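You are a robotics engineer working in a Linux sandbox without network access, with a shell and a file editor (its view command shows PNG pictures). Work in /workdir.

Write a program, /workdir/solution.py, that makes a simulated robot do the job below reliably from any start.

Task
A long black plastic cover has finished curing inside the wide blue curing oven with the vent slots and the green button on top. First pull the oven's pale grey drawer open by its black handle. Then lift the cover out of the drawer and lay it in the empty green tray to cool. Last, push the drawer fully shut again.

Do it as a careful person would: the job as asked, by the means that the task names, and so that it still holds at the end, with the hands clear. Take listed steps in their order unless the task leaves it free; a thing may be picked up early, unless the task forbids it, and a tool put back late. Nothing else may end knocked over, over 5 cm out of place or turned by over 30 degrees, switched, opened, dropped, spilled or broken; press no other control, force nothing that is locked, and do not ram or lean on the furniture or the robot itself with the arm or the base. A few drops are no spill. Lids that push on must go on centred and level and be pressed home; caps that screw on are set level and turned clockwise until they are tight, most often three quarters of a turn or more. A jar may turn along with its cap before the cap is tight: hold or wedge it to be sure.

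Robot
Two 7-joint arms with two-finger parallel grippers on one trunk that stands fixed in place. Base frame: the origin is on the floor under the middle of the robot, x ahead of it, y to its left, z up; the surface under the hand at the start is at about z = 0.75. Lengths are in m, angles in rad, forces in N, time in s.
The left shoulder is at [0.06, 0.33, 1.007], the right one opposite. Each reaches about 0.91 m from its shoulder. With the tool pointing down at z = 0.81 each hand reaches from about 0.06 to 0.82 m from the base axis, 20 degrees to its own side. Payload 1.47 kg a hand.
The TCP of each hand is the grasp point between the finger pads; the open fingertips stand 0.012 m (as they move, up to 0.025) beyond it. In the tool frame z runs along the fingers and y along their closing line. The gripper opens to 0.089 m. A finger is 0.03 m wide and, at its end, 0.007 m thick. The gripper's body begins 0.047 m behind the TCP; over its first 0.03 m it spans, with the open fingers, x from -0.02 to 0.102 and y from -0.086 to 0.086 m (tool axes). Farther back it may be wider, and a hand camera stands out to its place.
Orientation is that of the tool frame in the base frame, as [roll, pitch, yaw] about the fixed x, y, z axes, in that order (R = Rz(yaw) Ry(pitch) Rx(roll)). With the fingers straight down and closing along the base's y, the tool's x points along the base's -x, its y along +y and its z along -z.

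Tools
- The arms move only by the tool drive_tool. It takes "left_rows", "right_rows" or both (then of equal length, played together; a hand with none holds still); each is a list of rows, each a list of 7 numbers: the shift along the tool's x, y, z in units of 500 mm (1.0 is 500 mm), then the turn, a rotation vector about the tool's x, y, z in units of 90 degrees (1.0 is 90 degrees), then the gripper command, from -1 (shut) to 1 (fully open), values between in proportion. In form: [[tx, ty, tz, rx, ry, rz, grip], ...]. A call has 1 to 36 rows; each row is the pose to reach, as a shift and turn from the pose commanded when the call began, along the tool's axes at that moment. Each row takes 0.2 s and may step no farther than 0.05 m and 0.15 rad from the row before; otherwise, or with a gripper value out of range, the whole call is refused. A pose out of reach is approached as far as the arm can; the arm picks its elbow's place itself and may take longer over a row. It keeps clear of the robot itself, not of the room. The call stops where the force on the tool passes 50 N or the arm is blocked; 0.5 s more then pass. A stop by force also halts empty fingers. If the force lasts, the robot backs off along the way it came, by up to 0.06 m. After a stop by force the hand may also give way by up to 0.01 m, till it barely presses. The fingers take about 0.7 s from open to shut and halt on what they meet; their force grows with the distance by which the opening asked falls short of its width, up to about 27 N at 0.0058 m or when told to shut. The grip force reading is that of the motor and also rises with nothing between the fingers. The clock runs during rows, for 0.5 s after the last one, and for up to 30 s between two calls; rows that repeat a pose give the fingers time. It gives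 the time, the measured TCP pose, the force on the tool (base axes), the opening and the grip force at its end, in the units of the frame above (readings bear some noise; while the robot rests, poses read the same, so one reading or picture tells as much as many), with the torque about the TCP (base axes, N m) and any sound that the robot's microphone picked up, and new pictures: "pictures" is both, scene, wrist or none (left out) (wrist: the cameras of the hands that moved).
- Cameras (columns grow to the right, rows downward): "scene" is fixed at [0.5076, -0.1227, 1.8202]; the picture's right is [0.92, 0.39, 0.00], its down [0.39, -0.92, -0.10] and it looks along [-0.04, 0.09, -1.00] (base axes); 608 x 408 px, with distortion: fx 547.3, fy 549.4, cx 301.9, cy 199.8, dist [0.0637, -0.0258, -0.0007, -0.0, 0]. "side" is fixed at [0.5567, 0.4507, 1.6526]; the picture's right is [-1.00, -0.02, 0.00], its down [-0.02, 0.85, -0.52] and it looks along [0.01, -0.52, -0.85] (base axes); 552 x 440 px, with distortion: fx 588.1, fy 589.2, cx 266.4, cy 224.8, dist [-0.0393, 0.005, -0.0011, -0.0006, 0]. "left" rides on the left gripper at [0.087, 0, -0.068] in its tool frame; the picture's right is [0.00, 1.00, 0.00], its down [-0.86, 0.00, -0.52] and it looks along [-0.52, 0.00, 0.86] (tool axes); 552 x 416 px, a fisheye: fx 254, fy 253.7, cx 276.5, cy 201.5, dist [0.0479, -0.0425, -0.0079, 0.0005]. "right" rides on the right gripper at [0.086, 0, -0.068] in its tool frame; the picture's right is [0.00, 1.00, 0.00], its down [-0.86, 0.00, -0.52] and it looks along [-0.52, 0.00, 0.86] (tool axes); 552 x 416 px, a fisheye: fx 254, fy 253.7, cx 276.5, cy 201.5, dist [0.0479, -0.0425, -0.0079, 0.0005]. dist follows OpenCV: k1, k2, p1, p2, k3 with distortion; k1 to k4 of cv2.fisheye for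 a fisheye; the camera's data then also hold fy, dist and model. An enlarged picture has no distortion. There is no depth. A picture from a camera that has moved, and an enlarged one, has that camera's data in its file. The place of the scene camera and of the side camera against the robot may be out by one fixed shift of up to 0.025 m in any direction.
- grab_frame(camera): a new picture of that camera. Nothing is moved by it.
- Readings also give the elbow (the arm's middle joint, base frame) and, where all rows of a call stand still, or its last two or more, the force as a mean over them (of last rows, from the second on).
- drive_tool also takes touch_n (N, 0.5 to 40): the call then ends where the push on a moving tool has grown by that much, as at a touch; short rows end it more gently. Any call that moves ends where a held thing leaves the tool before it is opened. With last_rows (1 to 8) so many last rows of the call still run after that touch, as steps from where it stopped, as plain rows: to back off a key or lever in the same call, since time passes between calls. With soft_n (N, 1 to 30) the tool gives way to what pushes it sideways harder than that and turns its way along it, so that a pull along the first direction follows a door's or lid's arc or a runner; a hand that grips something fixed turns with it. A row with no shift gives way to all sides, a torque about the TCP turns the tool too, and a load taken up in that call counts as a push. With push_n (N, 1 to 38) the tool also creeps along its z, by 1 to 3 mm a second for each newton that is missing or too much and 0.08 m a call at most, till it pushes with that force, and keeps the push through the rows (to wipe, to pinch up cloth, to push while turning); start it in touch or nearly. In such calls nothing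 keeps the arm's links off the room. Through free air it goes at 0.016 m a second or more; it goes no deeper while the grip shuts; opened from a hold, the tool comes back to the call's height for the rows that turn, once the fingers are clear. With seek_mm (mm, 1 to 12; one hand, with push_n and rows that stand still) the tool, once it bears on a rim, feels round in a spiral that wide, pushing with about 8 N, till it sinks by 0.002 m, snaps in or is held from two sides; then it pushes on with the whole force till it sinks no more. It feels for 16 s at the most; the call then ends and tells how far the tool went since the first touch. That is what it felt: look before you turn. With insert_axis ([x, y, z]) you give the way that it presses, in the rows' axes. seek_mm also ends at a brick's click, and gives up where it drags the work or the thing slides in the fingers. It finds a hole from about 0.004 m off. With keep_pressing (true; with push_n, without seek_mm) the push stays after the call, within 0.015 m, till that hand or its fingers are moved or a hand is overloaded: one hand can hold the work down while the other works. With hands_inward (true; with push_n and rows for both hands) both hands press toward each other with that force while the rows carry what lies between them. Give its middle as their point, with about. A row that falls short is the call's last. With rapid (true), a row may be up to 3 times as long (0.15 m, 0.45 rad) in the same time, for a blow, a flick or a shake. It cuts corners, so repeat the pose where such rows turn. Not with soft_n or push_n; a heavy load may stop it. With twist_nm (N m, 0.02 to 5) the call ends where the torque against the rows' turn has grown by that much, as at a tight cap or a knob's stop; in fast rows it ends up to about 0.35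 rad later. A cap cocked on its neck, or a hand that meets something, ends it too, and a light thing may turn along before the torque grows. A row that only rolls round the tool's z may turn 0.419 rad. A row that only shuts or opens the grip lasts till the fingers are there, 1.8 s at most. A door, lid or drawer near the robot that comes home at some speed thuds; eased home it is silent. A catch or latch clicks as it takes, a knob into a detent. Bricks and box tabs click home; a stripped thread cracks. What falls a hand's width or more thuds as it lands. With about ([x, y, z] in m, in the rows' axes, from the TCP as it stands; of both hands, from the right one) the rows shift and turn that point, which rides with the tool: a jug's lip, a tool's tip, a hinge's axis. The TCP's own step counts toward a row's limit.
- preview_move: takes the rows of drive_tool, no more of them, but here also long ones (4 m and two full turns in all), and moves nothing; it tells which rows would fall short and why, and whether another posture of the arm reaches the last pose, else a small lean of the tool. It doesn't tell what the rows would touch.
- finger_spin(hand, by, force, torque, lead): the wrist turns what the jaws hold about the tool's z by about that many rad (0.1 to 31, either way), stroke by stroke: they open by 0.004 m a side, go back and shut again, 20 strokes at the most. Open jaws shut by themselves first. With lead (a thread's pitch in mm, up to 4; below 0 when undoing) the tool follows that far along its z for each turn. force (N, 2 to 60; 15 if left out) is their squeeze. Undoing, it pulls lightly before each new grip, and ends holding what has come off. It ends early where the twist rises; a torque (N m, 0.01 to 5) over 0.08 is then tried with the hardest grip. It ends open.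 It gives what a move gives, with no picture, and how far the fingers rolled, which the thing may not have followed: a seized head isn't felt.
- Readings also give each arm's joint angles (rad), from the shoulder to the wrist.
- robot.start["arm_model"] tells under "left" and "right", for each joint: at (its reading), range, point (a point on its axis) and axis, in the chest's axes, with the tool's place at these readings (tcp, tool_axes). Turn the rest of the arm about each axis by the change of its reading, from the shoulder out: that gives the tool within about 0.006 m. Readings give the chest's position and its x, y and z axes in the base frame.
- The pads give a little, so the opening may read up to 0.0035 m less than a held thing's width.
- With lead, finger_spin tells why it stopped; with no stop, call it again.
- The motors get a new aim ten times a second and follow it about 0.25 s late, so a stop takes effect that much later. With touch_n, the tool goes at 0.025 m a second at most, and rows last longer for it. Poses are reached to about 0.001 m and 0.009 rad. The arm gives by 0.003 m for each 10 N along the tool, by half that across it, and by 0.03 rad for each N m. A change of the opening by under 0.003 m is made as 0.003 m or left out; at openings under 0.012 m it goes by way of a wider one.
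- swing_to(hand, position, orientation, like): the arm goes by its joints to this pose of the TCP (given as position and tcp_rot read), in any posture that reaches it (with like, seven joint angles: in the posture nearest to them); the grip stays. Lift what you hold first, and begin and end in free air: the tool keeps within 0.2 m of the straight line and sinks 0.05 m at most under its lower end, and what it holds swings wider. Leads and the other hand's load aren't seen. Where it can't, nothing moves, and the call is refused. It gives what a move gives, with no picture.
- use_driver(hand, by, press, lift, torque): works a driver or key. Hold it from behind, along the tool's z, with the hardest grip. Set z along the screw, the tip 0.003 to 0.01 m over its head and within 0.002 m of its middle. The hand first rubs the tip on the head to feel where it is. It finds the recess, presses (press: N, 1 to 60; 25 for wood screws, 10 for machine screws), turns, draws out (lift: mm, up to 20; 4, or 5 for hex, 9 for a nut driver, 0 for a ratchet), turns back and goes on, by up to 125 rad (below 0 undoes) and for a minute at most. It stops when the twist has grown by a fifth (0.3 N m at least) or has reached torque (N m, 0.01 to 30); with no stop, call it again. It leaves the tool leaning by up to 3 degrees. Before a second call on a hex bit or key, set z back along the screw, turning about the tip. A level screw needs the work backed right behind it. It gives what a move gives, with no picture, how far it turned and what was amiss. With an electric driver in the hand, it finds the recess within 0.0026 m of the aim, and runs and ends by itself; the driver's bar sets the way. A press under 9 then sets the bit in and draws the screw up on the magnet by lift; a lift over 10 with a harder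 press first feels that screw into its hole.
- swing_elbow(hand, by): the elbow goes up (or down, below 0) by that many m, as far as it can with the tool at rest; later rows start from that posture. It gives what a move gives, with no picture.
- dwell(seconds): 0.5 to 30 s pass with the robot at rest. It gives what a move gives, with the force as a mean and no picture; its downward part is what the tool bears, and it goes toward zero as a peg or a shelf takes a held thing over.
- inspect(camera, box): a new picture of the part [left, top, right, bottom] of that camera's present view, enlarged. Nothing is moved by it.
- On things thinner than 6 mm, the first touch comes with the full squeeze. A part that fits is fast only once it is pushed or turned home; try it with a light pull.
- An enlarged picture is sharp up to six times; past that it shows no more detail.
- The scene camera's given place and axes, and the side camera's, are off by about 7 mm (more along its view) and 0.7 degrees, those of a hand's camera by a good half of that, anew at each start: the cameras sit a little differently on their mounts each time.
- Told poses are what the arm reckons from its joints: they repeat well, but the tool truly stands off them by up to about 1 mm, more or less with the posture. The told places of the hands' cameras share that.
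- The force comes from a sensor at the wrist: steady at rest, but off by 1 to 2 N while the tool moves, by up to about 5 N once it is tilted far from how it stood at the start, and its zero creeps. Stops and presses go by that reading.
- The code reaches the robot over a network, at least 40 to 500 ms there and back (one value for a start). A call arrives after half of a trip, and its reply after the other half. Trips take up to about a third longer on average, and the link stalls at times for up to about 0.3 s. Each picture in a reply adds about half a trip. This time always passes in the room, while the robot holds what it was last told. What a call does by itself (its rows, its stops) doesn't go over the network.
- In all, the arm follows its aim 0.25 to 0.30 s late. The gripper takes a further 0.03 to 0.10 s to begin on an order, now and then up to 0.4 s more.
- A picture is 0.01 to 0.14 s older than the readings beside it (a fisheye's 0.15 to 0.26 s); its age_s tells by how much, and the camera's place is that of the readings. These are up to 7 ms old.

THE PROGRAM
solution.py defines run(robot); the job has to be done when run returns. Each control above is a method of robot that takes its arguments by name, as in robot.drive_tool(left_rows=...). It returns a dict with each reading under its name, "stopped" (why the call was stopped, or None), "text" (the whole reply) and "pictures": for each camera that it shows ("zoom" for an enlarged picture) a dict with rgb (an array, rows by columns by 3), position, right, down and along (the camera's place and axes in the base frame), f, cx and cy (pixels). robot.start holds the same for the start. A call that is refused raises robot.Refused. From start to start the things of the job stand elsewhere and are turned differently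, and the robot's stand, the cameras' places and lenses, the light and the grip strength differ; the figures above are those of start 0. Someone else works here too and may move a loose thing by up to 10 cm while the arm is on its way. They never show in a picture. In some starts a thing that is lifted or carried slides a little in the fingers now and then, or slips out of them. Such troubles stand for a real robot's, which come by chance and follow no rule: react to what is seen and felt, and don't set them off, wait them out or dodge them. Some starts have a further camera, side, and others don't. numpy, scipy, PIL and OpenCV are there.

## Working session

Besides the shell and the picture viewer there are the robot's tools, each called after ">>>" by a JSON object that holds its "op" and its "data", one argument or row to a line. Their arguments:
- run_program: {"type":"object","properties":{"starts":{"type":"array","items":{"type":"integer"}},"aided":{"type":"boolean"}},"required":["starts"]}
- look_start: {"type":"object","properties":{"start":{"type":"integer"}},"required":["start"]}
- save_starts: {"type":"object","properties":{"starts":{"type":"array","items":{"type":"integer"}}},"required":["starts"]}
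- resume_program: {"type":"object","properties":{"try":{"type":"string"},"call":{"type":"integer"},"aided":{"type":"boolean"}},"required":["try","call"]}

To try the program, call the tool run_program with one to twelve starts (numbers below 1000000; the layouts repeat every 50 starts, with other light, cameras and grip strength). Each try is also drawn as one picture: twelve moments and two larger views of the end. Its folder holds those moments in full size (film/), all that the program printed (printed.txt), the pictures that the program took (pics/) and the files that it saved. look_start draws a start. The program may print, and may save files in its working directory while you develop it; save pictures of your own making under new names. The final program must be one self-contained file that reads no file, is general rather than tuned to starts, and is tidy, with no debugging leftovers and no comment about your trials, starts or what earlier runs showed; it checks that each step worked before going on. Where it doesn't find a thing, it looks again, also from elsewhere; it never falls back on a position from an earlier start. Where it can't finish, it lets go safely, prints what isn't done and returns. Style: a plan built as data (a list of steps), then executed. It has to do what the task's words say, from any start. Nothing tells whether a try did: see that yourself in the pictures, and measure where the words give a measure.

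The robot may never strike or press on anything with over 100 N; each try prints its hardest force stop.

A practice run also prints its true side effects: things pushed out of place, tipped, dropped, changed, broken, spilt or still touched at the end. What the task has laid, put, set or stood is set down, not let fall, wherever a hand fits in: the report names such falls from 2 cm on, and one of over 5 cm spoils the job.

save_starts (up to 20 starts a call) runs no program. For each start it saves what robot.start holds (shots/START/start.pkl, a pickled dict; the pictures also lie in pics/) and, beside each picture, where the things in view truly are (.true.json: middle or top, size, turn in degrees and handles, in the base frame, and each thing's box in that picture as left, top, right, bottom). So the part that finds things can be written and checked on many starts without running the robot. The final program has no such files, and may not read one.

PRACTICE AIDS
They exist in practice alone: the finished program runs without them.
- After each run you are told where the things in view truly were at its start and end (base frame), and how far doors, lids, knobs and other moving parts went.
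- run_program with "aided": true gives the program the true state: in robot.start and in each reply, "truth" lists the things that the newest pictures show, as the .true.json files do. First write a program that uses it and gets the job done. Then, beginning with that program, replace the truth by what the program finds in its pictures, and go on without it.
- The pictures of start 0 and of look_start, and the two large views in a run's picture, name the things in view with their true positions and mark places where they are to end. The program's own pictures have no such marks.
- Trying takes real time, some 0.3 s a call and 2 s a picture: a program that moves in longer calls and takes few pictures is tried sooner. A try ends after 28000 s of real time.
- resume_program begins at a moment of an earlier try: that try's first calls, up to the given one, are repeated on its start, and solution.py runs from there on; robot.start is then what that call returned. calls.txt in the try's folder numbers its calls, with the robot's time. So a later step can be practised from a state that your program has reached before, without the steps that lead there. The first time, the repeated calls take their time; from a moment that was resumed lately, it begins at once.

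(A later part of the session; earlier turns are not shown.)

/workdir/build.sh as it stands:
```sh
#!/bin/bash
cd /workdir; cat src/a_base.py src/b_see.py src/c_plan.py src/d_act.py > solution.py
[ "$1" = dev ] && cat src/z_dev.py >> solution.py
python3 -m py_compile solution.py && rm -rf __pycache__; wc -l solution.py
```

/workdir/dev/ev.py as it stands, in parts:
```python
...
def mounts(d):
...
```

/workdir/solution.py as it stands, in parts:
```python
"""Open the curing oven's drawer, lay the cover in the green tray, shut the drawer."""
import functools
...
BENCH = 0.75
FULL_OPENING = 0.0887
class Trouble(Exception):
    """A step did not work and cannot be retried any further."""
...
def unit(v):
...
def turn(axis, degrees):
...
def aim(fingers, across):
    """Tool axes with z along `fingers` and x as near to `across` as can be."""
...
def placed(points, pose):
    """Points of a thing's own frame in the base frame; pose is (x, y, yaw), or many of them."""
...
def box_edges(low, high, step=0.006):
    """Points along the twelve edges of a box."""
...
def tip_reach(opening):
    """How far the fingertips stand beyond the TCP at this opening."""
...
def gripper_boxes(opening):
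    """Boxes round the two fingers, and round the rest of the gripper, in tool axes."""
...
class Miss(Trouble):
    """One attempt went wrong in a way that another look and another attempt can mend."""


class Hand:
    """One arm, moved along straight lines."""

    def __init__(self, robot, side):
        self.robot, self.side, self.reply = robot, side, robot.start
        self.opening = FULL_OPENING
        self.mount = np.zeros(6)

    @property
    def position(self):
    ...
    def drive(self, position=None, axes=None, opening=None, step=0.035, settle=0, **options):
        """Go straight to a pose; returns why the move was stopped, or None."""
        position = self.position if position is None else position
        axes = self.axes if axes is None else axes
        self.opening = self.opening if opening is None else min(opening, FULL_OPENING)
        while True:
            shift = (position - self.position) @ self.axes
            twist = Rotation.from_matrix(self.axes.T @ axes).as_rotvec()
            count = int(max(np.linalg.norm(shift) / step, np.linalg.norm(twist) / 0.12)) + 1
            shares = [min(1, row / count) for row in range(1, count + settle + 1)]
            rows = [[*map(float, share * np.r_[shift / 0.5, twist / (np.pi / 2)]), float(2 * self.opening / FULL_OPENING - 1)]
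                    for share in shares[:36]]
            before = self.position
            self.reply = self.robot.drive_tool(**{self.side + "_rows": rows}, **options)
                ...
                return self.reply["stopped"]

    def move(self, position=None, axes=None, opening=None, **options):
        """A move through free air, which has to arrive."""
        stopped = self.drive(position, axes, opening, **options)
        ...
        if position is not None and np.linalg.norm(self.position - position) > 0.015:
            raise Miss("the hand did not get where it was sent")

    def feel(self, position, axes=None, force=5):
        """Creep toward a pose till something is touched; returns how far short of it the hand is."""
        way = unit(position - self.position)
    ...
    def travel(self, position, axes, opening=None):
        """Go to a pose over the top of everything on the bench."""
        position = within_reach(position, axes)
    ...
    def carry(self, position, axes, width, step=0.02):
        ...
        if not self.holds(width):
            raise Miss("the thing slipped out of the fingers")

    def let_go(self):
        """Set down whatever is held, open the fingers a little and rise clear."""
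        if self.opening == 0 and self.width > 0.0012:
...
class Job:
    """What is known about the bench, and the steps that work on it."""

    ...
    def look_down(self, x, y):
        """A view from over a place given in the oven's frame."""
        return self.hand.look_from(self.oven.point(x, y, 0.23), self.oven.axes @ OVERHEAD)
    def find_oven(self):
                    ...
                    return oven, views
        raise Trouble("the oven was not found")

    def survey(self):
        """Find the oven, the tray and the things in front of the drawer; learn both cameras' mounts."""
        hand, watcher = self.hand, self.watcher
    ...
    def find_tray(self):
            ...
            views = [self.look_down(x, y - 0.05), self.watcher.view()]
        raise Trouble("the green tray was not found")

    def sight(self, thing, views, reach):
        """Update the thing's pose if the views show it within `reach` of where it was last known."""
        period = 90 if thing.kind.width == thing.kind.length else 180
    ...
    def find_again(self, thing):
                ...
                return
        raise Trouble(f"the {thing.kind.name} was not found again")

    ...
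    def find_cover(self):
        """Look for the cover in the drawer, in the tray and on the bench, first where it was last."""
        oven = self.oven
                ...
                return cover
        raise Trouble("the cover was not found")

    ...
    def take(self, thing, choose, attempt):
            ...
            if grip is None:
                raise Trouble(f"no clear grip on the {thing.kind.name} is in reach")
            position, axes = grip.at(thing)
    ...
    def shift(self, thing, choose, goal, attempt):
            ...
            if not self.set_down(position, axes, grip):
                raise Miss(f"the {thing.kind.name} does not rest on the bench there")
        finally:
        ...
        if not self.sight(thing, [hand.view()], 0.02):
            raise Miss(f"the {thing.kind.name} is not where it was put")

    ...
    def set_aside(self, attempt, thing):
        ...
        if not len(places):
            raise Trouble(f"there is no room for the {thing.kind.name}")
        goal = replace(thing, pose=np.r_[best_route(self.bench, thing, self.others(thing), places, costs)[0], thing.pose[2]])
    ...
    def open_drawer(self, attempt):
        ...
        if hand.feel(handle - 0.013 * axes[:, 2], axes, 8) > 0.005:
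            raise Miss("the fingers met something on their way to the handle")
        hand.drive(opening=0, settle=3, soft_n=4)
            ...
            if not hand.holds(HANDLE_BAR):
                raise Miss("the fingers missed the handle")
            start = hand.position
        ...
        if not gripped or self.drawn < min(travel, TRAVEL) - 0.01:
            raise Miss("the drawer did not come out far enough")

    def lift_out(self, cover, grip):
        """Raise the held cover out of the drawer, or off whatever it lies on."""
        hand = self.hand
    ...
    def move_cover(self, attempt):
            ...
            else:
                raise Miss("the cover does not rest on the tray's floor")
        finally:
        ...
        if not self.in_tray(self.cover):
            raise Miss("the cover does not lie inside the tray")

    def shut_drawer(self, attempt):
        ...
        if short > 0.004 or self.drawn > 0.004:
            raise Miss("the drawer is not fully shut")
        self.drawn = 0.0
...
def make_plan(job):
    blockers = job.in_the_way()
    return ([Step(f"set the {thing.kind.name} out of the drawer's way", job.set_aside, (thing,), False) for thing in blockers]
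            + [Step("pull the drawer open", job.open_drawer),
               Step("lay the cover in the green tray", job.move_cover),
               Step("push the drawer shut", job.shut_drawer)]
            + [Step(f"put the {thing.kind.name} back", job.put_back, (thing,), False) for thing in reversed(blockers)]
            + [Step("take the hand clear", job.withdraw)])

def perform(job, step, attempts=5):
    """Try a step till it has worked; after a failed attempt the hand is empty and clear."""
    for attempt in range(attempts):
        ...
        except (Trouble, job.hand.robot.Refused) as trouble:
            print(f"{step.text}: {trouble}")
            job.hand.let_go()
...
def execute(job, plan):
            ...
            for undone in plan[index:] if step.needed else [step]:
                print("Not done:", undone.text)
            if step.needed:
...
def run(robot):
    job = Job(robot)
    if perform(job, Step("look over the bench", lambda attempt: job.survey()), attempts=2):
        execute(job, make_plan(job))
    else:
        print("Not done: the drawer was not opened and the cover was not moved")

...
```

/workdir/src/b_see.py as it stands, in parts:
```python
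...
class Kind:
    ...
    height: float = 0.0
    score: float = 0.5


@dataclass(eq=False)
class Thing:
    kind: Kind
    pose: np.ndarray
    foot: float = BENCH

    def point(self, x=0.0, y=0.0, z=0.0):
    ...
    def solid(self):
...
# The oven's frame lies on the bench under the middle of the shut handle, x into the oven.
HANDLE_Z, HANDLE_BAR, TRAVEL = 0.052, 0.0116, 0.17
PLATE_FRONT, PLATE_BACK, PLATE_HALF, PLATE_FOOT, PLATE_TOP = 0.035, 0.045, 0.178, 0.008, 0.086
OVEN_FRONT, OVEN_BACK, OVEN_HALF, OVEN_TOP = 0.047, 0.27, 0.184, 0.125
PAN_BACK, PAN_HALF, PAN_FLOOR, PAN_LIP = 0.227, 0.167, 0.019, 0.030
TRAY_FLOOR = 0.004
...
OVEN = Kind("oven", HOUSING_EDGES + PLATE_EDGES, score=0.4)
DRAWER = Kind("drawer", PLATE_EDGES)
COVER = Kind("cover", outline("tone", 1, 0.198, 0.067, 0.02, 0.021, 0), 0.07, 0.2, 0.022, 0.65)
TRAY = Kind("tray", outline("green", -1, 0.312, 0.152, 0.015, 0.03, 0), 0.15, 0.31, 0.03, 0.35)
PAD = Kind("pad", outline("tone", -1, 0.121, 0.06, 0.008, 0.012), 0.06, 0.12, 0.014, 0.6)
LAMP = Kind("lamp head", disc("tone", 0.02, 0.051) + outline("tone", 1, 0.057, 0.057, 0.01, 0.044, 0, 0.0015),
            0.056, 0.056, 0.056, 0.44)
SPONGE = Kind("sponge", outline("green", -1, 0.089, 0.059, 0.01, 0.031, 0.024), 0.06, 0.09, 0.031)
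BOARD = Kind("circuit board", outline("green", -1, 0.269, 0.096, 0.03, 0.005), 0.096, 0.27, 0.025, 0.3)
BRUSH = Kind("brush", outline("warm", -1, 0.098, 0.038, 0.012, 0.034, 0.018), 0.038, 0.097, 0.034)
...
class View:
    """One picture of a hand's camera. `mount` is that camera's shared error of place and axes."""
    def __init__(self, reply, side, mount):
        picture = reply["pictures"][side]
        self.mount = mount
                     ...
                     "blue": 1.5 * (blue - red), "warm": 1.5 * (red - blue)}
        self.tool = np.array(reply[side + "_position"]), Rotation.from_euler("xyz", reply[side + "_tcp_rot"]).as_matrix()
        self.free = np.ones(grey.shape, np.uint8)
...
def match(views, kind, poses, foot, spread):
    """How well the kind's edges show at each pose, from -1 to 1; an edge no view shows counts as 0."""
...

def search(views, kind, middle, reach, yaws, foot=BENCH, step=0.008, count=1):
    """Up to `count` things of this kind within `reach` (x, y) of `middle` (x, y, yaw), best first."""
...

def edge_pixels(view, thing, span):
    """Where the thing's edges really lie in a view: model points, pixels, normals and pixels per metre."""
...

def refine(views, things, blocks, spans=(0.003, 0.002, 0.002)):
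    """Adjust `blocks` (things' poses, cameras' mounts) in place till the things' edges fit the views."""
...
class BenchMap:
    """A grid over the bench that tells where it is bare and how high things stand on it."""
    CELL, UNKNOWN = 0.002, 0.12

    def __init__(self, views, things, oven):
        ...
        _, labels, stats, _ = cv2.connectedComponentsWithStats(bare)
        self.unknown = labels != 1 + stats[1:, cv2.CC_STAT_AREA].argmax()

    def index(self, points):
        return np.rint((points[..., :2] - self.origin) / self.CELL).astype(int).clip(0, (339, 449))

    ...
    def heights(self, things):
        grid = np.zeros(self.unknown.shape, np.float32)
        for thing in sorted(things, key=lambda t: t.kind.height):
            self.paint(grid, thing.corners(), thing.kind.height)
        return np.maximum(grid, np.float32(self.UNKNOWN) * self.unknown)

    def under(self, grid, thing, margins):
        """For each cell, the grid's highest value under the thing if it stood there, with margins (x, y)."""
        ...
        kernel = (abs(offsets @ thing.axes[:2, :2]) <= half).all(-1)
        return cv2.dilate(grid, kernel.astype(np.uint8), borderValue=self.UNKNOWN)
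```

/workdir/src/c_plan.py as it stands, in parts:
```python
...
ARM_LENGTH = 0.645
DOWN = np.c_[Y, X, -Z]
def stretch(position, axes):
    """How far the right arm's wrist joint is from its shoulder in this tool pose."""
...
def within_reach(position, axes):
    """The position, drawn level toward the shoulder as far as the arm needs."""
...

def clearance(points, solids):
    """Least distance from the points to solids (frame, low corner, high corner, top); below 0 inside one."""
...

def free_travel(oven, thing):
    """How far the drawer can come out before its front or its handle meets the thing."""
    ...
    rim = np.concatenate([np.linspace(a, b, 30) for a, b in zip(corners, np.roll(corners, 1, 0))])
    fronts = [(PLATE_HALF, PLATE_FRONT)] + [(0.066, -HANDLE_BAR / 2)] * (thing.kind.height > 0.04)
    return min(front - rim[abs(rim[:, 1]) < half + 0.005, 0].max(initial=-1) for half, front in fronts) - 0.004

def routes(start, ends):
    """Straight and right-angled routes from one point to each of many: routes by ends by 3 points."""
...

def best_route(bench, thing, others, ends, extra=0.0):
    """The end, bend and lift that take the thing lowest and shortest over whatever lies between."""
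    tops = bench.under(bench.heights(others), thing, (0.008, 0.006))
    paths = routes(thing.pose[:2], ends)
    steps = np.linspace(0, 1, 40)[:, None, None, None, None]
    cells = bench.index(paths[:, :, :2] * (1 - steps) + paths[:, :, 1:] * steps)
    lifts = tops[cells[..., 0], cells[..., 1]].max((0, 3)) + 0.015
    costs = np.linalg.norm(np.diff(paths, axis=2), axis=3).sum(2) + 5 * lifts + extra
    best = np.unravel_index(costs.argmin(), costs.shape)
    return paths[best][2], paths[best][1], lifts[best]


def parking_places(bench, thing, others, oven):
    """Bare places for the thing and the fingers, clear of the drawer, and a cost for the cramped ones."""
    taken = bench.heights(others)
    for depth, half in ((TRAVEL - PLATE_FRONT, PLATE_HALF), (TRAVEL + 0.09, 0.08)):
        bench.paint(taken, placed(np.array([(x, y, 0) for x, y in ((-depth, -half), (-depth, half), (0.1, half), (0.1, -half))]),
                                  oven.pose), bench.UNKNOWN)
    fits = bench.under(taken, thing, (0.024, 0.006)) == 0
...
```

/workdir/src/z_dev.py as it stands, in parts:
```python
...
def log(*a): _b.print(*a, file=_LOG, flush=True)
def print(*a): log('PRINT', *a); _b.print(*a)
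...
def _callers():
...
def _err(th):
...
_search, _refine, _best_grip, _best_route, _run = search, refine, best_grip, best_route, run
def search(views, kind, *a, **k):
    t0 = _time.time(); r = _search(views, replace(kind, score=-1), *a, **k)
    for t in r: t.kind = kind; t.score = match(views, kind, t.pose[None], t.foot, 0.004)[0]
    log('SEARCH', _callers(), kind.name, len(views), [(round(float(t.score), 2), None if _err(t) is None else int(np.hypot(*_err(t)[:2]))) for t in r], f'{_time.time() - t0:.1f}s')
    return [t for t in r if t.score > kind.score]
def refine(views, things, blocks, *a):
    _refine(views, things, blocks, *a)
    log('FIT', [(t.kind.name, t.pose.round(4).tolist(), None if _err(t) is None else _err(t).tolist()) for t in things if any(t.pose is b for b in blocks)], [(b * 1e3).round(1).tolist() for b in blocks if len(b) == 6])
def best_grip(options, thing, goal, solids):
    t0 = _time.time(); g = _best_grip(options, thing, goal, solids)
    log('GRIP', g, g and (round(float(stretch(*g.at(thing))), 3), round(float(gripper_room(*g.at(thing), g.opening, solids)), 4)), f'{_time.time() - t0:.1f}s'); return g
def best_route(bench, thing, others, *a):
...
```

View /workdir/start0/pics/000_scene.png

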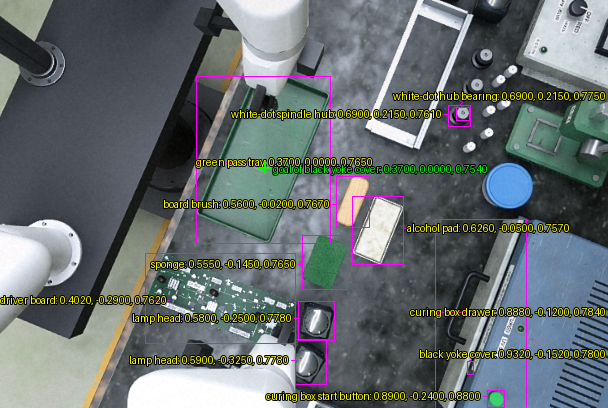

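```bash
cd /workdir && cp -r src src_ctx3 && python3 - <<'EOF'
import re
def sub(path, old, new):
    s=open(path).read(); assert s.count(old)==1,(path,old[:60],s.count(old)); open(path,'w').write(s.replace(old,new))
def between(path, start, end, new):
    s=open(path).read(); i=s.index(start); j=s.index(end,i) if end else len(s); open(path,'w').write(s[:i]+new+s[j:])

B='src/b_see.py'
sub(B,'''    score: float = 0.5


@dataclass(eq=False)''','''    score: float = 0.5

    @property
    def period(self):
        """The least turn, in degrees, after which it looks the same."""
        return 90 if self.width == self.length else 180


@dataclass(eq=False)''')
between(B,'def search(','def edge_pixels(','''def search(views, kind, middle, reach, yaws, foot=BENCH, step=0.008, count=1, trust=0.0):
    """Up to `count` things of this kind within `reach` (x, y) of `middle` (x, y, yaw), best first.

    `trust` is the score that a pose gains by agreeing with `middle`.
    """
    def rate(poses, *spreads):
        agreement = np.exp(-(((poses - middle) / (0.008, 0.008, 0.15)) ** 2).sum(1))
        return np.mean([match(views, kind, poses, foot, spread) for spread in spreads], 0) + trust * agreement

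    ticks = [step * np.arange(-round(r / step), round(r / step) + 1) for r in reach]
    centres = placed(np.array(list(itertools.product(*ticks, [0]))), middle)
    poses = np.vstack([centres + (0, 0, middle[2] + yaw) for yaw in np.radians(yaws)])
    scores = np.concatenate([rate(part, 0.8 * step) for part in np.array_split(poses, len(poses) // 4000 + 1)])
    nudges = np.array(list(itertools.product(np.linspace(-1, 1, 7), repeat=3))) * (step, step, 0.1)
    found = []
    while len(found) < count + 3 and scores.max() > -1:
        pose = poses[scores.argmax()]
        scores[np.hypot(*(poses - pose)[:, :2].T) < 0.02] = -1
        for size in (1, 0.4):
            near = pose + size * nudges
            fine = rate(near, 0.0015, 0.004)
            pose = near[fine.argmax()]
        found.append((fine.max(), pose))
    things = []
    for score, pose in sorted(found, key=lambda entry: -entry[0]):
        if score > kind.score and all(np.hypot(*(pose - thing.pose)[:2]) > 0.8 * kind.width for thing in things):
            things.append(Thing(kind, pose, foot))
    return things[:count]


''')
sub(B,'''        self.unknown = labels != 1 + stats[1:, cv2.CC_STAT_AREA].argmax()
''','''        unknown = labels != 1 + stats[1:, cv2.CC_STAT_AREA].argmax()
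        _, labels, stats, _ = cv2.connectedComponentsWithStats(unknown.astype(np.uint8))
        self.clutter = unknown * np.minimum(np.sqrt(stats[labels, cv2.CC_STAT_AREA]) * self.CELL, self.TALL)
''')
sub(B,'''    """A grid over the bench that tells where it is bare and how high things stand on it."""
    CELL, UNKNOWN = 0.002, 0.12''','''    """A grid that tells where the bench is bare and how high things stand; unknown ones count as tall as wide."""
    CELL, TALL = 0.002, 0.12''')
sub(B,'np.zeros(self.unknown.shape, np.float32)','np.zeros(self.clutter.shape)')
sub(B,'np.maximum(grid, np.float32(self.UNKNOWN) * self.unknown)','np.maximum(grid, self.clutter).astype(np.float32)')
sub(B,'borderValue=self.UNKNOWN','borderValue=self.TALL')

C='src/c_plan.py'
sub(C,'bench.UNKNOWN','bench.TALL')
between(C,'def clearance(','def free_travel(','''def clearances(points, solids):
    """Least distance from the points to each solid (frame, low corner, high corner, top); below 0 inside it."""
    distances = []
    for frame, low, high, top in solids:
        local = frame.local(np.atleast_2d(points))
        gap = np.c_[np.maximum(low - local[:, :2], local[:, :2] - high), local[:, 2] - top]
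        distances.append((np.linalg.norm(gap.clip(0), axis=1) + gap.max(1).clip(None, 0)).min())
    return np.array(distances)


@functools.lru_cache(None)
def gripper_points(opening):
    return [np.vstack(part) for part in gripper_boxes(opening)]


def gripper_room(position, axes, opening, solids):
    """Clearances of the gripper; the fingers, which only nudge, are allowed nearer than its body."""
    fingers, body = (part @ axes.T + position for part in gripper_points(round(opening, 3)))
    return np.minimum(clearances(fingers, solids) + 0.006, clearances(body, solids))


@dataclass
class Grip:
    """Fingers closing along a thing's x on something `width` wide at `spot`, their tips `depth` over its foot.

    They come down `opening` apart and `bias` off the middle. The hand leans about the closing line
    by `lean` and about the thing's length by `cant` (degrees).
    """
    spot: tuple
    width: float
    opening: float
    depth: float
    lean: float = 0.0
    cant: float = 0.0
    bias: float = 0.0

    def at(self, thing):
        """The TCP's position and axes for this grip on the thing."""
        canted = turn(Y, -self.cant)
        axes = canted @ turn(X, self.lean) @ DOWN
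        lowest = (-0.015 * np.clip(self.lean / 15, -1, 1), 0, tip_reach(self.width))
        position = np.array([self.spot[0] + self.bias, self.spot[1], 0.015]) - axes @ lowest
        tips = np.array([(x, y * (w / 2 + 0.007), tip_reach(w))
                         for x in (-0.015, 0.015) for y in (-1, 1) for w in (self.opening, self.width)])
        position += canted[:, 2] * (self.depth - (tips @ axes.T + position)[:, 2].min()) / canted[2, 2]
        return thing.point(*position), thing.axes @ axes

    def settled(self):
        """The same hold once the thing has lined up with the pads and lies flat."""
        return replace(self, cant=0.0, bias=0.0, opening=self.width)

    def pose_under(self, hand):
        """The pose of the thing that the hand holds in this grip."""
        yaw = np.arctan2(hand.axes[1, 1], hand.axes[0, 1])
        offset = self.settled().at(Thing(None, np.array([0, 0, yaw])))[0]
        return np.r_[(hand.position - offset)[:2], yaw]

    @property
    def release(self):
        """The opening that frees the thing."""
        return max(self.width + 0.008, 0.02)


def pinches(kind):
    """Ways to take an open shell by one of its long walls, each with a cost."""
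    for side, lean, cant, shift in itertools.product((-1, 1), range(-20, 56, 5), np.arange(-15, 23, 2.5), (-0.02, 0, 0.02)):
        pries = cant * side > 0
        yield ((cant / 10) ** 2 * (2.5 if pries else 1) + (lean / 35) ** 2 + (shift / 0.04) ** 2,
               Grip((side * (kind.width / 2 - 0.001), shift), 0.003, 0.022, 0.005, lean, cant))


def straddles(kind):
    """Ways to take a thing across its width, each with a cost."""
    gaps = (0.003, 0.006, 0.009)
    shifts = (0, -0.015, -0.03) if kind.length > 0.1 else (0,)
    depth = max(0.002, kind.height - 0.032)
    for lean, near, far, shift in itertools.product(range(0, 51, 5), gaps, gaps, shifts):
        yield ((lean / 30) ** 2 + (0.003 / near) ** 2 + (0.003 / far) ** 2 + (shift / 0.02) ** 2,
               Grip((0, shift), kind.width, kind.width + near + far, depth, lean, bias=(far - near) / 2))


def best_grip(options, thing, goal, solids):
    """The cheapest grip that is in reach and clear of the solids, both at the thing and at its goal."""
    ranked = []
    for cost, grip in options:
        position, axes = grip.at(thing)
        reach = max(stretch(position, axes), stretch(position + 0.04 * Z, axes) - 0.003)
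        if reach < ARM_LENGTH - 0.002:
            reach = max(reach, stretch(*grip.settled().at(goal)))
            ranked.append((cost + (max(0, reach - 0.625) / 0.015) ** 2, grip))
    best, least = None, np.inf
    for cost, grip in sorted(ranked, key=lambda entry: entry[0]):
        if cost > least:
            break
        room = gripper_room(*grip.at(thing), grip.opening, solids)
        if room.min() > 0.005:
            room = np.r_[room, gripper_room(*grip.settled().at(goal), grip.release, solids) + 0.004]
            cost += (((0.016 - room).clip(0) / 0.006) ** 2).sum()
            if cost < least:
                best, least = grip, cost
    return best


def way_out(cover, grip, oven, walls):
    """Hand poses that take the held cover to where the walls leave it room, and then up over them."""
    position, axes = grip.settled().at(cover)
    shell = box_edges((-0.035, -0.09, 0), (0.035, 0.09, cover.kind.height), 0.02)
    held = (placed(shell + cover.foot * Z, cover.pose) - position) @ axes
    position = grip.at(cover)[0] + 0.02 * Z
    askew = np.degrees(oven.pose[2] - cover.pose[2])
    options = []
    for shift, straighten, cant in itertools.product(np.arange(-0.09, 0.041, 0.005), (0, 0.5, 1), {grip.cant, 0.0}):
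        axes = turn(Z, straighten * askew) @ replace(grip, cant=cant).at(cover)[1]
        low = position + shift * oven.axes[:, 0]
        room = min(*clearances(held @ axes.T + low, walls), *gripper_room(low, axes, grip.width, walls))
        over = [max(0, stretch(low + rise * Z, axes) - ARM_LENGTH + 0.004) for rise in (0, 0.09)]
        cost = 20 * max(0, 0.008 - room) - min(room, 0.025) + 10 * over[0] + 0.5 * over[1]
        options.append((cost + 0.03 * abs(shift) + 2e-5 * straighten * abs(askew), low, axes))
    _, low, axes = min(options, key=lambda option: option[0])
    for tilt in range(0, 26, 5):
        tilted = turn(oven.axes[:, 1], -tilt) @ axes
        high = np.r_[low[:2], BENCH + PLATE_TOP + 0.035 - (held @ tilted.T)[:, 2].min()]
        if stretch(high, tilted) < ARM_LENGTH - 0.004:
            break
    return (low, axes), (high, tilted)


''')
between(C,'def routes(','def parking_places(','''def best_route(bench, thing, others, ends, extra=0.0):
    """The end, bend and lift of the straight or right-angled route that is lowest, barest and shortest."""
    start = np.broadcast_to(thing.pose[:2], ends.shape)
    bends = [(start + ends) / 2, np.c_[ends[:, 0], start[:, 1]], np.c_[start[:, 0], ends[:, 1]]]
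    routes = np.array([np.stack([start, bend, ends], 1) for bend in bends])
    legs = np.diff(routes, axis=2)
    points = routes[:, :, :2] + np.linspace(0, 1, 40).reshape(-1, 1, 1, 1, 1) * legs
    away = np.minimum(*(np.linalg.norm(points - end[:, None], axis=-1) for end in (start, ends))) > 0.007
    cells = bench.index(points)
    crossed = away * bench.under(bench.heights(others), thing, (0.006, 0.003))[cells[..., 0], cells[..., 1]]
    lifts = crossed.max((0, 3)) + 0.015
    costs = (np.linalg.norm(legs, axis=3) * (1 + 2 * (crossed > 0).mean(0))).sum(2) + 5 * lifts + extra
    best = np.unravel_index(costs.argmin(), costs.shape)
    return routes[best][2], routes[best][1], lifts[best]


''')
EOF
cat > src/d_act.py <<'EOF'


# ---------------------------------------------------------------- the hands

CRUISE = 0.92
HOVER = 0.11
OVERHEAD = turn(X, 20) @ DOWN
FORWARD = turn(Y, -38) @ aim(-Z, -X)
SIDELONG = turn(X, -68) @ aim(-Z, -Y)


class Miss(Trouble):
    """One attempt went wrong in a way that another look and another attempt can mend."""


class Blocked(Miss):
    """The fingers could not get round what they were to grip."""


class Hand:
    """One arm, moved along straight lines."""

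    def __init__(self, robot, side):
        self.robot, self.side, self.reply = robot, side, robot.start
        self.opening = FULL_OPENING
        self.mount = np.zeros(6)

    @property
    def position(self):
        return np.array(self.reply[self.side + "_position"])

    @property
    def axes(self):
        return Rotation.from_euler("xyz", self.reply[self.side + "_tcp_rot"]).as_matrix()

    @property
    def width(self):
        return self.reply[self.side + "_width"]

    def drive(self, position=None, axes=None, opening=None, step=0.035, settle=0, **options):
        """Go straight to a pose; returns why the move was stopped, or None."""
        position = self.position if position is None else position
        axes = self.axes if axes is None else axes
        self.opening = self.opening if opening is None else min(opening, FULL_OPENING)
        grip = float(2 * self.opening / FULL_OPENING - 1)
        while True:
            shift = (position - self.position) @ self.axes
            twist = Rotation.from_matrix(self.axes.T @ axes).as_rotvec()
            count = int(max(np.linalg.norm(shift) / step, np.linalg.norm(twist) / 0.12)) + 1
            shares = [min(1, row / count) for row in range(1, count + settle + 1)]
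            rows = [[*map(float, share * np.r_[shift / 0.5, twist / (np.pi / 2)]), grip] for share in shares[:36]]
            before = self.position
            self.reply = self.robot.drive_tool(**{self.side + "_rows": rows}, **options)
            if self.reply["stopped"] or count <= 36 or np.linalg.norm(self.position - before) < 0.01:
                return self.reply["stopped"]

    def move(self, position=None, axes=None, opening=None, **options):
        """A move through free air, which has to arrive."""
        stopped = self.drive(position, axes, opening, **options)
        if stopped:
            raise Miss(stopped)
        if position is not None and np.linalg.norm(self.position - position) > 0.015:
            raise Miss("the hand did not get where it was sent")

    def feel(self, position, axes=None, force=5):
        """Creep toward a pose till something is touched; returns how far short of it the hand is."""
        way = unit(position - self.position)
        self.drive(position, axes, step=0.005, touch_n=force)
        return (position - self.position) @ way

    def rise(self, height):
        if self.position[2] < height - 0.005:
            self.move(within_reach(np.r_[self.position[:2], height], self.axes))

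    def travel(self, position, axes, opening=None):
        """Go to a pose over the top of everything on the bench."""
        position = within_reach(position, axes)
        if np.linalg.norm((position - self.position)[:2]) > 0.03:
            self.rise(CRUISE)
        if position[2] < CRUISE - 0.015:
            self.move(within_reach(np.r_[position[:2], np.clip(self.position[2], CRUISE, 0.95)], axes), axes, opening)
        self.move(position, axes, opening, settle=2)

    def view(self):
        picture = self.robot.grab_frame(camera=self.side)
        return View({**self.reply, "pictures": picture["pictures"]}, self.side, self.mount)

    def look_from(self, position, axes):
        self.travel(position, axes, FULL_OPENING)
        return self.view()

    def holds(self, width):
        return self.opening == 0 and width / 2 < self.width < width + 0.008

    def check_hold(self, width):
        if not self.holds(width):
            raise Miss("the thing slipped out of the fingers")

    def carry(self, position, axes, width, step=0.02, **options):
        self.move(position, axes, step=step, **options)
        self.check_hold(width)

    def let_go(self):
        """Set down whatever is held, open the fingers a little and rise clear."""
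        self.drive(settle=3)
        if self.opening == 0 and self.width > 0.0015:
            self.feel(np.r_[self.position[:2], BENCH + 0.02])
            self.drive(opening=max(self.width + 0.01, 0.02), settle=2)
        self.drive(within_reach(np.r_[self.position[:2], max(self.position[2], CRUISE)], self.axes), step=0.015)


# ---------------------------------------------------------------- the job

OVEN_LOOKOUTS = [(0.58, -0.07, 1.02), (0.55, -0.3, 1.02), (0.5, 0.13, 1.02), (0.42, -0.07, 1.05)]
BENCH_LOOKOUTS = [(-0.14, -0.2), (-0.34, -0.14), (-0.32, 0.1), (-0.15, 0.02)]
SPARE_LOOKOUTS = [(-0.42, -0.36), (-0.44, -0.24)]
ROUGH_SPANS = (0.012, 0.009, 0.006, 0.004, 0.003, 0.002)
WANTED_TRAVEL = 0.155
ALL_WAYS = range(-100, 80, 10)


class Job:
    """What is known about the bench, and the steps that work on it."""

    def __init__(self, robot):
        self.hand, self.watcher = Hand(robot, "right"), Hand(robot, "left")
        self.oven = self.tray = self.cover = self.bench = None
        self.things, self.views, self.homes = [], [], {}
        self.cover_grips = [pinches, straddles]
        self.drawn = 0.0

    # ---- looking

    def spot(self, x, y=0.0):
        """The pose of a place given in the oven's frame."""
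        return np.r_[self.oven.point(x, y)[:2], self.oven.pose[2]]

    def look_down(self, x, y):
        """A view from over a place given in the oven's frame."""
        return self.hand.look_from(self.oven.point(x, y, 0.23), self.oven.axes @ OVERHEAD)

    def find_oven(self):
        hand = self.hand
        for x, y, z in OVEN_LOOKOUTS:
            hand.mount[:] = 0
            views = [hand.look_from(np.array([x, y, z]), turn(Y, 10) @ FORWARD)]
            for oven in search(views, OVEN, (x + 0.22, y, 0), (0.2, 0.24), range(-20, 21, 5), step=0.01):
                views.append(hand.look_from(oven.point(-0.09, 0, 0.17), oven.axes @ FORWARD))
                refine(views, [oven], [oven.pose, hand.mount], ROUGH_SPANS)
                if match(views, OVEN, oven.pose[None], BENCH, 0.004)[0] > 0.6:
                    return oven, views
        raise Trouble("the oven was not found")

    def find_tray(self):
        views = self.views
        for x, y in [(-0.42, 0.1), (-0.45, 0.25), (-0.45, -0.1), (-0.45, -0.3)]:
            for tray in search(views, TRAY, self.spot(x, y), (0.16, 0.22), ALL_WAYS, step=0.014):
                return tray
            views = [self.look_down(x, y - 0.05), self.watcher.view()]
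        raise Trouble("the green tray was not found")

    def find_cover(self):
        """Look for the cover in the drawer, in the tray and on the bench, first where it was last."""
        pan = self.spot((PLATE_BACK + PAN_BACK) / 2 - self.drawn)
        places = [(pan, (0.065, 0.09), BENCH + PAN_FLOOR, lookout) for lookout in ((-0.11, -0.07), (-0.15, 0.02))]
        for x, y in (self.oven.local(self.tray.point())[:2], (-0.28, 0.08), (-0.28, -0.15)):
            places.append((self.spot(x, y), (0.15, 0.16), BENCH + TRAY_FLOOR, (x, y - 0.07)))
        if self.cover:
            places.sort(key=lambda place: np.hypot(*(self.cover.pose - place[0])[:2]))
        views = []
        for middle, reach, foot, lookout in places:
            views = views[-1:] + [self.look_down(*lookout)]
            for cover in search(views, COVER, middle, reach, ALL_WAYS, foot):
                refine(views, [cover], [cover.pose])
                return cover
        raise Trouble("the cover was not found")

    def sight(self, thing, views, reach):
        """Update the thing's pose if the views show it within `reach` of where it was last known."""
        kind = thing.kind
        yaws = [yaw for yaw in range(-90, 90, 10) if abs(yaw) <= (kind.period / 2 if reach > 0.03 else 10)]
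        taken = [other.solid() for other in self.others(thing) if kind is not COVER]
        step = 0.012 if kind is TRAY else 0.007
        for found in search(views, kind, thing.pose, (reach, reach), yaws, thing.foot, step, count=3, trust=0.15):
            if (clearances(found.point(), taken) > 0.01).all():
                refine(views, [found], [found.pose])
                thing.pose = found.pose
                return True
        return False

    def find_again(self, thing):
        """Look from three sides for a thing round its last known place; it is taken to have turned least."""
        x, y, _ = self.oven.local(thing.point())
        views = [self.look_down(x + dx, y + dy) for dx, dy in ((0.03, -0.15), (-0.09, -0.03), (0, -0.05))]
        if not (self.sight(thing, views, 0.05) or self.sight(thing, views, 0.14)):
            raise Trouble(f"the {thing.kind.name} was not found again")
        period = np.radians(thing.kind.period)
        thing.pose[2] -= period * np.round((thing.pose[2] - self.homes[thing][2]) / period)

    def look_at_drawer(self):
        """Measure by its front plate how far the drawer stands out; unseen, it stays as it was felt."""
        oven = self.oven
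        for x, y in ((-0.09, 0), (-0.13, -0.06)):
            views = [self.hand.look_from(oven.point(x - self.drawn, y, 0.17), oven.axes @ FORWARD)]
            for plate in search(views, DRAWER, self.spot(-TRAVEL / 2), (TRAVEL / 2 + 0.01, 0), (0,), step=0.004):
                refine(views, [plate], [plate.pose])
                self.drawn = -oven.local(plate.point())[0]
                return

    # ---- what stands where

    def others(self, thing):
        return [other for other in self.things if other is not thing]

    def walls(self):
        """The oven and, with all the space in front of it, the drawer's front plate."""
        return [(self.oven, (OVEN_FRONT, -OVEN_HALF - 0.005), (OVEN_BACK, OVEN_HALF + 0.005), OVEN_TOP + 0.004),
                (self.oven, (-1, -PLATE_HALF), (PLATE_BACK - self.drawn, PLATE_HALF), PLATE_TOP + 0.001)]

    def solids(self, without):
        """Everything that the gripper has to keep off, but for one thing."""
        drawer = [(PLATE_FRONT, PLATE_BACK, PLATE_HALF, PLATE_TOP + 0.001),
                  (-HANDLE_BAR / 2, PLATE_FRONT, HANDLE_HALF, HANDLE_Z + HANDLE_BAR / 2),
                  (PLATE_BACK, PLATE_BACK + 0.008, PAN_HALF, PAN_LIP + 0.004),
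                  (PAN_BACK - 0.008, PAN_BACK, PAN_HALF, PAN_LIP + 0.004)]
        x, y = TRAY.width / 2, TRAY.length / 2
        return (self.walls()[:1]
                + [(self.oven, (front - self.drawn, -half), (back - self.drawn, half), top) for front, back, half, top in drawer]
                + [(self.tray, (s * x - 0.006, -y), (s * x + 0.006, y), TRAY.height) for s in (-1, 1)]
                + [(self.tray, (-x, s * y - 0.006), (x, s * y + 0.006), TRAY.height) for s in (-1, 1)]
                + [thing.solid() for thing in self.others(without) if thing is not self.tray])

    def in_the_way(self):
        """The things that the drawer would run into and the hand can span, the largest first."""
        blockers = [thing for thing in self.things if thing.kind.width < 0.07 and free_travel(self.oven, thing) < WANTED_TRAVEL]
        return sorted(blockers, key=lambda thing: (-thing.kind.length, thing.pose[1]))

    def bed(self):
        """The cover as it is to lie in the tray."""
        return Thing(COVER, self.tray.pose.copy(), BENCH + TRAY_FLOOR)

    def in_tray(self, cover):
        corners = abs(self.tray.local(cover.corners(-0.006)))[:, :2]
        return (corners < (TRAY.width / 2 - 0.008, TRAY.length / 2 - 0.008)).all()

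    # ---- handling

    def choose_grip(self, thing, families, goal):
        for family in families:
            grip = best_grip(family(thing.kind), thing, goal, self.solids(thing))
            if grip:
                return grip
        raise Trouble(f"no clear grip on the {thing.kind.name} is in reach")

    def take(self, thing, families, goal, attempt):
        """Grip a thing that is to go to `goal`, after a last look from just above; returns the grip."""
        hand, name = self.hand, thing.kind.name
        for _ in range(4):
            grip, before = self.choose_grip(thing, families, goal), thing.pose.copy()
            position, axes = grip.at(thing)
            view = hand.look_from(position + HOVER * Z - 0.015 * self.oven.axes[:, 0], axes)
            if not self.sight(thing, [view], 0.014):
                raise Miss(f"the {name} is not where it was")
            if np.hypot(*(thing.pose - before)[:2]) < 0.005 and abs(thing.pose[2] - before[2]) < 0.08:
                break
        position, axes = grip.at(thing)
        position = position + (0, 0.0015, -0.0015)[attempt % 3] * thing.axes[:, 0]
        hand.move(within_reach(position + HOVER * Z, axes), axes, grip.opening, settle=1)
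        hand.move(position + 0.05 * Z, axes, step=0.02, settle=1)
        if hand.feel(position, axes) > 0.005 + 0.002 * min(attempt, 2):
            raise Blocked(f"the fingers met something on their way down to the {name}")
        hand.move(opening=0, settle=2)
        if not hand.holds(grip.width):
            raise Miss(f"the fingers missed the {name}")
        return grip

    def set_down(self, goal, grip, slack):
        """Lower the held thing till it rests and let go; False, still holding it, if it rests over `slack` too high."""
        hand = self.hand
        position, axes = grip.settled().at(goal)
        if hand.position[2] > position[2] + 0.05:
            hand.carry(position + 0.045 * Z, axes, grip.width)
        short = hand.feel(position - 0.012 * Z, axes) - 0.012
        if short > 0.006 and hand.holds(grip.width):
            short = hand.feel(position - 0.012 * Z, axes, 9) - 0.012
        hand.check_hold(grip.width)
        if short > slack:
            return False
        hand.move(opening=grip.release, settle=2)
        hand.move(within_reach(np.r_[hand.position[:2], position[2] + HOVER], axes), step=0.015)
        return True

    def shift(self, thing, goal, attempt):
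        """Carry a thing, low over the bench, to where `goal` stands."""
        hand = self.hand
        grip = self.take(thing, [straddles], goal, attempt)
        _, bend, lift = best_route(self.bench, thing, self.others(thing), goal.pose[None, :2])
        try:
            hand.carry(hand.position + lift * Z, hand.axes, grip.width, 0.01)
            for pose in (np.r_[bend, goal.pose[2]], goal.pose):
                position, axes = grip.settled().at(replace(thing, pose=pose))
                hand.carry(position + lift * Z, axes, grip.width)
            if not self.set_down(goal, grip, 0.03):
                raise Miss(f"the {thing.kind.name} does not rest on the bench there")
        finally:
            thing.pose = grip.pose_under(hand)
        hand.move(opening=FULL_OPENING, settle=2)
        if not self.sight(thing, [hand.view()], 0.02):
            raise Miss(f"the {thing.kind.name} is not where it was put")

    def lift_out(self, cover, grip):
        """Raise the held cover out of the drawer, or off whatever it lies on."""
        hand = self.hand
        position, axes = grip.at(cover)
        way = [(position + 0.02 * Z, axes), (position + (BENCH + PLATE_TOP + 0.04 - cover.foot) * Z, axes)]
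        if self.oven.local(cover.point())[0] > PLATE_BACK - self.drawn:
            way[1:] = way_out(cover, grip, self.oven, self.walls())
        for position, axes in way:
            hand.carry(position, axes, grip.width, 0.005, touch_n=12)

    def lay_in_tray(self, grip):
        """Carry the held cover over the tray, which the other hand's camera watches, and set it down."""
        hand = self.hand
        height = max(hand.position[2], BENCH + PLATE_TOP + 0.055)
        for _ in range(4):
            position, axes = grip.settled().at(self.bed())
            hand.carry(within_reach(np.r_[position[:2], height], axes), axes, grip.width)
            before = self.tray.pose.copy()
            self.sight(self.tray, [self.watcher.view()], 0.13)
            if np.hypot(*(self.tray.pose - before)[:2]) < 0.015 and self.set_down(self.bed(), grip, 0.018):
                return
            hand.rise(height)
        raise Miss("the cover does not rest on the tray's floor")

    # ---- the steps; each is told how many attempts at it have failed

    def survey(self, attempt):
        """Find the oven, the tray and the things in front of the drawer; learn both cameras' mounts."""
        hand, watcher = self.hand, self.watcher
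        watcher.drive(np.array([0.38, 0.45, 1.1]), SIDELONG)
        self.oven, slanted = self.find_oven()
        self.views = [self.look_down(x, y) for x, y in BENCH_LOOKOUTS]
        refine(slanted + self.views, [self.oven], [self.oven.pose, hand.mount], ROUGH_SPANS)
        self.tray = self.find_tray()
        self.things = [self.tray] + search(self.views, BOARD, self.spot(-0.38, -0.05), (0.14, 0.2), ALL_WAYS, step=0.012)
        found = [thing for kind in (PAD, SPONGE, BRUSH) for thing in search(self.views, kind, self.spot(-0.2), (0.16, 0.26), ALL_WAYS[::2])]
        for thing in found + search(self.views, LAMP, self.spot(-0.2), (0.16, 0.24), range(-45, 45, 15), step=0.006, count=4):
            if clearances(thing.point(), [other.solid() for other in self.things]).min() > 0.015:
                self.things.append(thing)
        everything = [self.oven] + self.things
        refine(slanted + self.views, everything, [thing.pose for thing in everything] + [hand.mount])
        self.homes = {thing: thing.pose.copy() for thing in self.things}
        watcher.drive(self.tray.point() + (0, 0.3, 0.33), SIDELONG, settle=2)
        refine([watcher.view()], [self.tray], [watcher.mount], ROUGH_SPANS)

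    def set_aside(self, attempt, thing):
        if self.bench is None:
            self.views += [self.look_down(x, y) for x, y in SPARE_LOOKOUTS]
            self.bench = BenchMap(self.views, self.things, self.oven)
        if attempt:
            self.find_again(thing)
        if free_travel(self.oven, thing) > TRAVEL + 0.02:
            return
        places, costs = parking_places(self.bench, thing, self.others(thing), self.oven)
        if not len(places):
            raise Trouble(f"there is no room for the {thing.kind.name}")
        place = best_route(self.bench, thing, self.others(thing), places, costs)[0]
        self.shift(thing, replace(thing, pose=np.r_[place, self.homes[thing][2]]), attempt)

    def open_drawer(self, attempt):
        hand, oven = self.hand, self.oven
        room = min(free_travel(oven, thing) for thing in self.things)
        travel = min(TRAVEL + 0.02, max(room, min(WANTED_TRAVEL + 0.005, room + 0.04)))
        if attempt:
            self.look_at_drawer()
        handle = oven.point(-self.drawn, 0, HANDLE_Z)
        for tilt in range(35, 61, 5):
            axes = oven.axes @ turn(Y, -tilt) @ DOWN
            if stretch(handle - 0.013 * axes[:, 2], axes) < ARM_LENGTH - 0.01:
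                break
        hand.travel(handle - 0.08 * axes[:, 2], axes, 0.028)
        hand.move(handle - 0.045 * axes[:, 2], axes, step=0.02)
        try:
            if hand.feel(handle - 0.013 * axes[:, 2], axes, 8) > 0.005:
                raise Miss("the fingers met something on their way to the handle")
            hand.drive(opening=0, settle=3, soft_n=4)
            if not hand.holds(HANDLE_BAR):
                raise Miss("the fingers missed the handle")
            start = hand.position
            hand.feel(start - (travel - self.drawn) * oven.axes[:, 0], axes, 14 + 3 * attempt)
            self.drawn += (start - hand.position) @ oven.axes[:, 0]
            gripped = hand.holds(HANDLE_BAR)
        finally:
            hand.drive(opening=0.023, settle=1)
            hand.drive(hand.position - 0.07 * axes[:, 2], step=0.02)
        if not gripped or self.drawn < min(travel, TRAVEL) - 0.01 * (1 + attempt):
            raise Miss("the drawer did not come out far enough")

    def move_cover(self, attempt):
        hand = self.hand
        cover = self.cover = self.find_cover()
        if not self.in_tray(cover):
            try:
                grip = self.take(cover, self.cover_grips, self.bed(), attempt)
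            except Blocked:
                self.cover_grips.reverse()
                raise
            try:
                self.lift_out(cover, grip)
                self.lay_in_tray(grip)
            finally:
                cover.pose = grip.pose_under(hand)
            self.cover = self.find_cover()
        if not self.sight(self.tray, [hand.view(), self.watcher.view()], 0.13):
            self.find_again(self.tray)
        if not self.in_tray(self.cover):
            raise Miss("the cover does not lie inside the tray")

    def shut_drawer(self, attempt):
        hand, oven = self.hand, self.oven
        axes = oven.axes @ turn(Y, -45) @ DOWN

        def against(out):
            return oven.point(PLATE_FRONT - out - 0.005, 0, 0.069) - tip_reach(0) * axes[:, 2]

        self.look_at_drawer()
        hand.travel(against(self.drawn + 0.025) + 0.04 * Z, axes, 0)
        hand.move(against(self.drawn + 0.012), axes, step=0.015)
        felt = self.drawn = max(0, hand.feel(against(-0.014), axes, 12 + 3 * attempt) - 0.014)
        hand.move(hand.position - 0.04 * oven.axes[:, 0] + 0.05 * Z, step=0.02)
        self.look_at_drawer()
        if max(felt, self.drawn) > 0.005:
            raise Miss("the drawer is not fully shut")

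    def put_back(self, attempt, thing):
        home = replace(thing, pose=self.homes[thing])
        if attempt:
            self.find_again(thing)
        if np.hypot(*(thing.pose - home.pose)[:2]) < 0.02 and abs(thing.pose[2] - home.pose[2]) < 0.25:
            return
        if free_travel(self.oven, home) < self.drawn + 0.03:
            raise Trouble("the drawer stands in the way")
        self.shift(thing, home, attempt)

    def withdraw(self, attempt):
        self.hand.travel(np.array([0.45, -0.3, 1.03]), DOWN, FULL_OPENING)


# ---------------------------------------------------------------- the plan

@dataclass
class Step:
    """One step of the plan; where it is `vital` and fails, the steps after it are left undone."""
    text: str
    action: object
    arguments: tuple = ()
    vital: bool = False
    attempts: int = 7


def make_plan(job):
    blockers = job.in_the_way()
    return [*(Step(f"set the {thing.kind.name} out of the drawer's way", job.set_aside, (thing,)) for thing in blockers),
            Step("pull the drawer open", job.open_drawer, vital=True, attempts=4),
            Step("lay the cover in the green tray", job.move_cover, vital=True),
            Step("push the drawer shut", job.shut_drawer, attempts=4),
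            *(Step(f"put the {thing.kind.name} back", job.put_back, (thing,)) for thing in reversed(blockers)),
            Step("take the hand clear", job.withdraw)]


def perform(job, step):
    """Try a step till it has worked; after a failed attempt the hand is empty and clear."""
    for attempt in range(step.attempts):
        try:
            step.action(attempt, *step.arguments)
            return True
        except (Trouble, ValueError, job.hand.robot.Refused) as trouble:
            print(f"{step.text}: {trouble}")
            job.hand.let_go()
            if not isinstance(trouble, Miss):
                break
    return False


def execute(job, plan):
    for index, step in enumerate(plan):
        if not perform(job, step):
            for undone in plan[index:] if step.vital else [step]:
                print("Not done:", undone.text)
            if step.vital:
                return


def run(robot):
    job = Job(robot)
    if perform(job, Step("look over the bench", job.survey, attempts=2)):
        execute(job, make_plan(job))
    else:
        print("Not done: the drawer was not opened and the cover was not moved")
EOF
python3 - <<'EOF'
def sub(path, old, new):
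    s=open(path).read(); assert s.count(old)==1,(path,old[:60],s.count(old)); open(path,'w').write(s.replace(old,new))
sub('/workdir/src/b_see.py','HANDLE_Z, HANDLE_BAR, TRAVEL = 0.052, 0.0116, 0.17','HANDLE_Z, HANDLE_HALF, HANDLE_BAR, TRAVEL = 0.052, 0.066, 0.0116, 0.17')
sub('/workdir/src/c_plan.py','[(0.066, -HANDLE_BAR / 2)]','[(HANDLE_HALF, -HANDLE_BAR / 2)]')
Z='/workdir/src/z_dev.py'
s=open(Z).read()
i=s.index('def search('); j=s.index('def refine(')
s=s[:i]+'''def search(views, kind, *a, **k):
    t0 = _time.time(); r = shown = _search(views, kind, *a, **k)
    if not r: shown = [replace(t, kind=kind) for t in _search(views, replace(kind, score=-1), *a, **k)][:1]
    sc = lambda t: round(float(sum(match(views, kind, t.pose[None], t.foot, x)[0] for x in (.0015, .004)) / 2), 2)
    log('SEARCH', _callers(), kind.name, len(views), '' if r else 'NONE', [(sc(t), None if _err(t) is None else int(np.hypot(*_err(t)[:2]))) for t in shown], f'{_time.time() - t0:.1f}s')
    return r
'''+s[j:]
s=s.replace("round(float(gripper_room(*g.at(thing), g.opening, solids)), 4)","round(float(gripper_room(*g.at(thing), g.opening, solids).min()), 4)")
open(Z,'w').write(s)
EOF
./build.sh dev; python3 -m pyflakes solution.py 2>/dev/null | head
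```

```text
1127 solution.py
```

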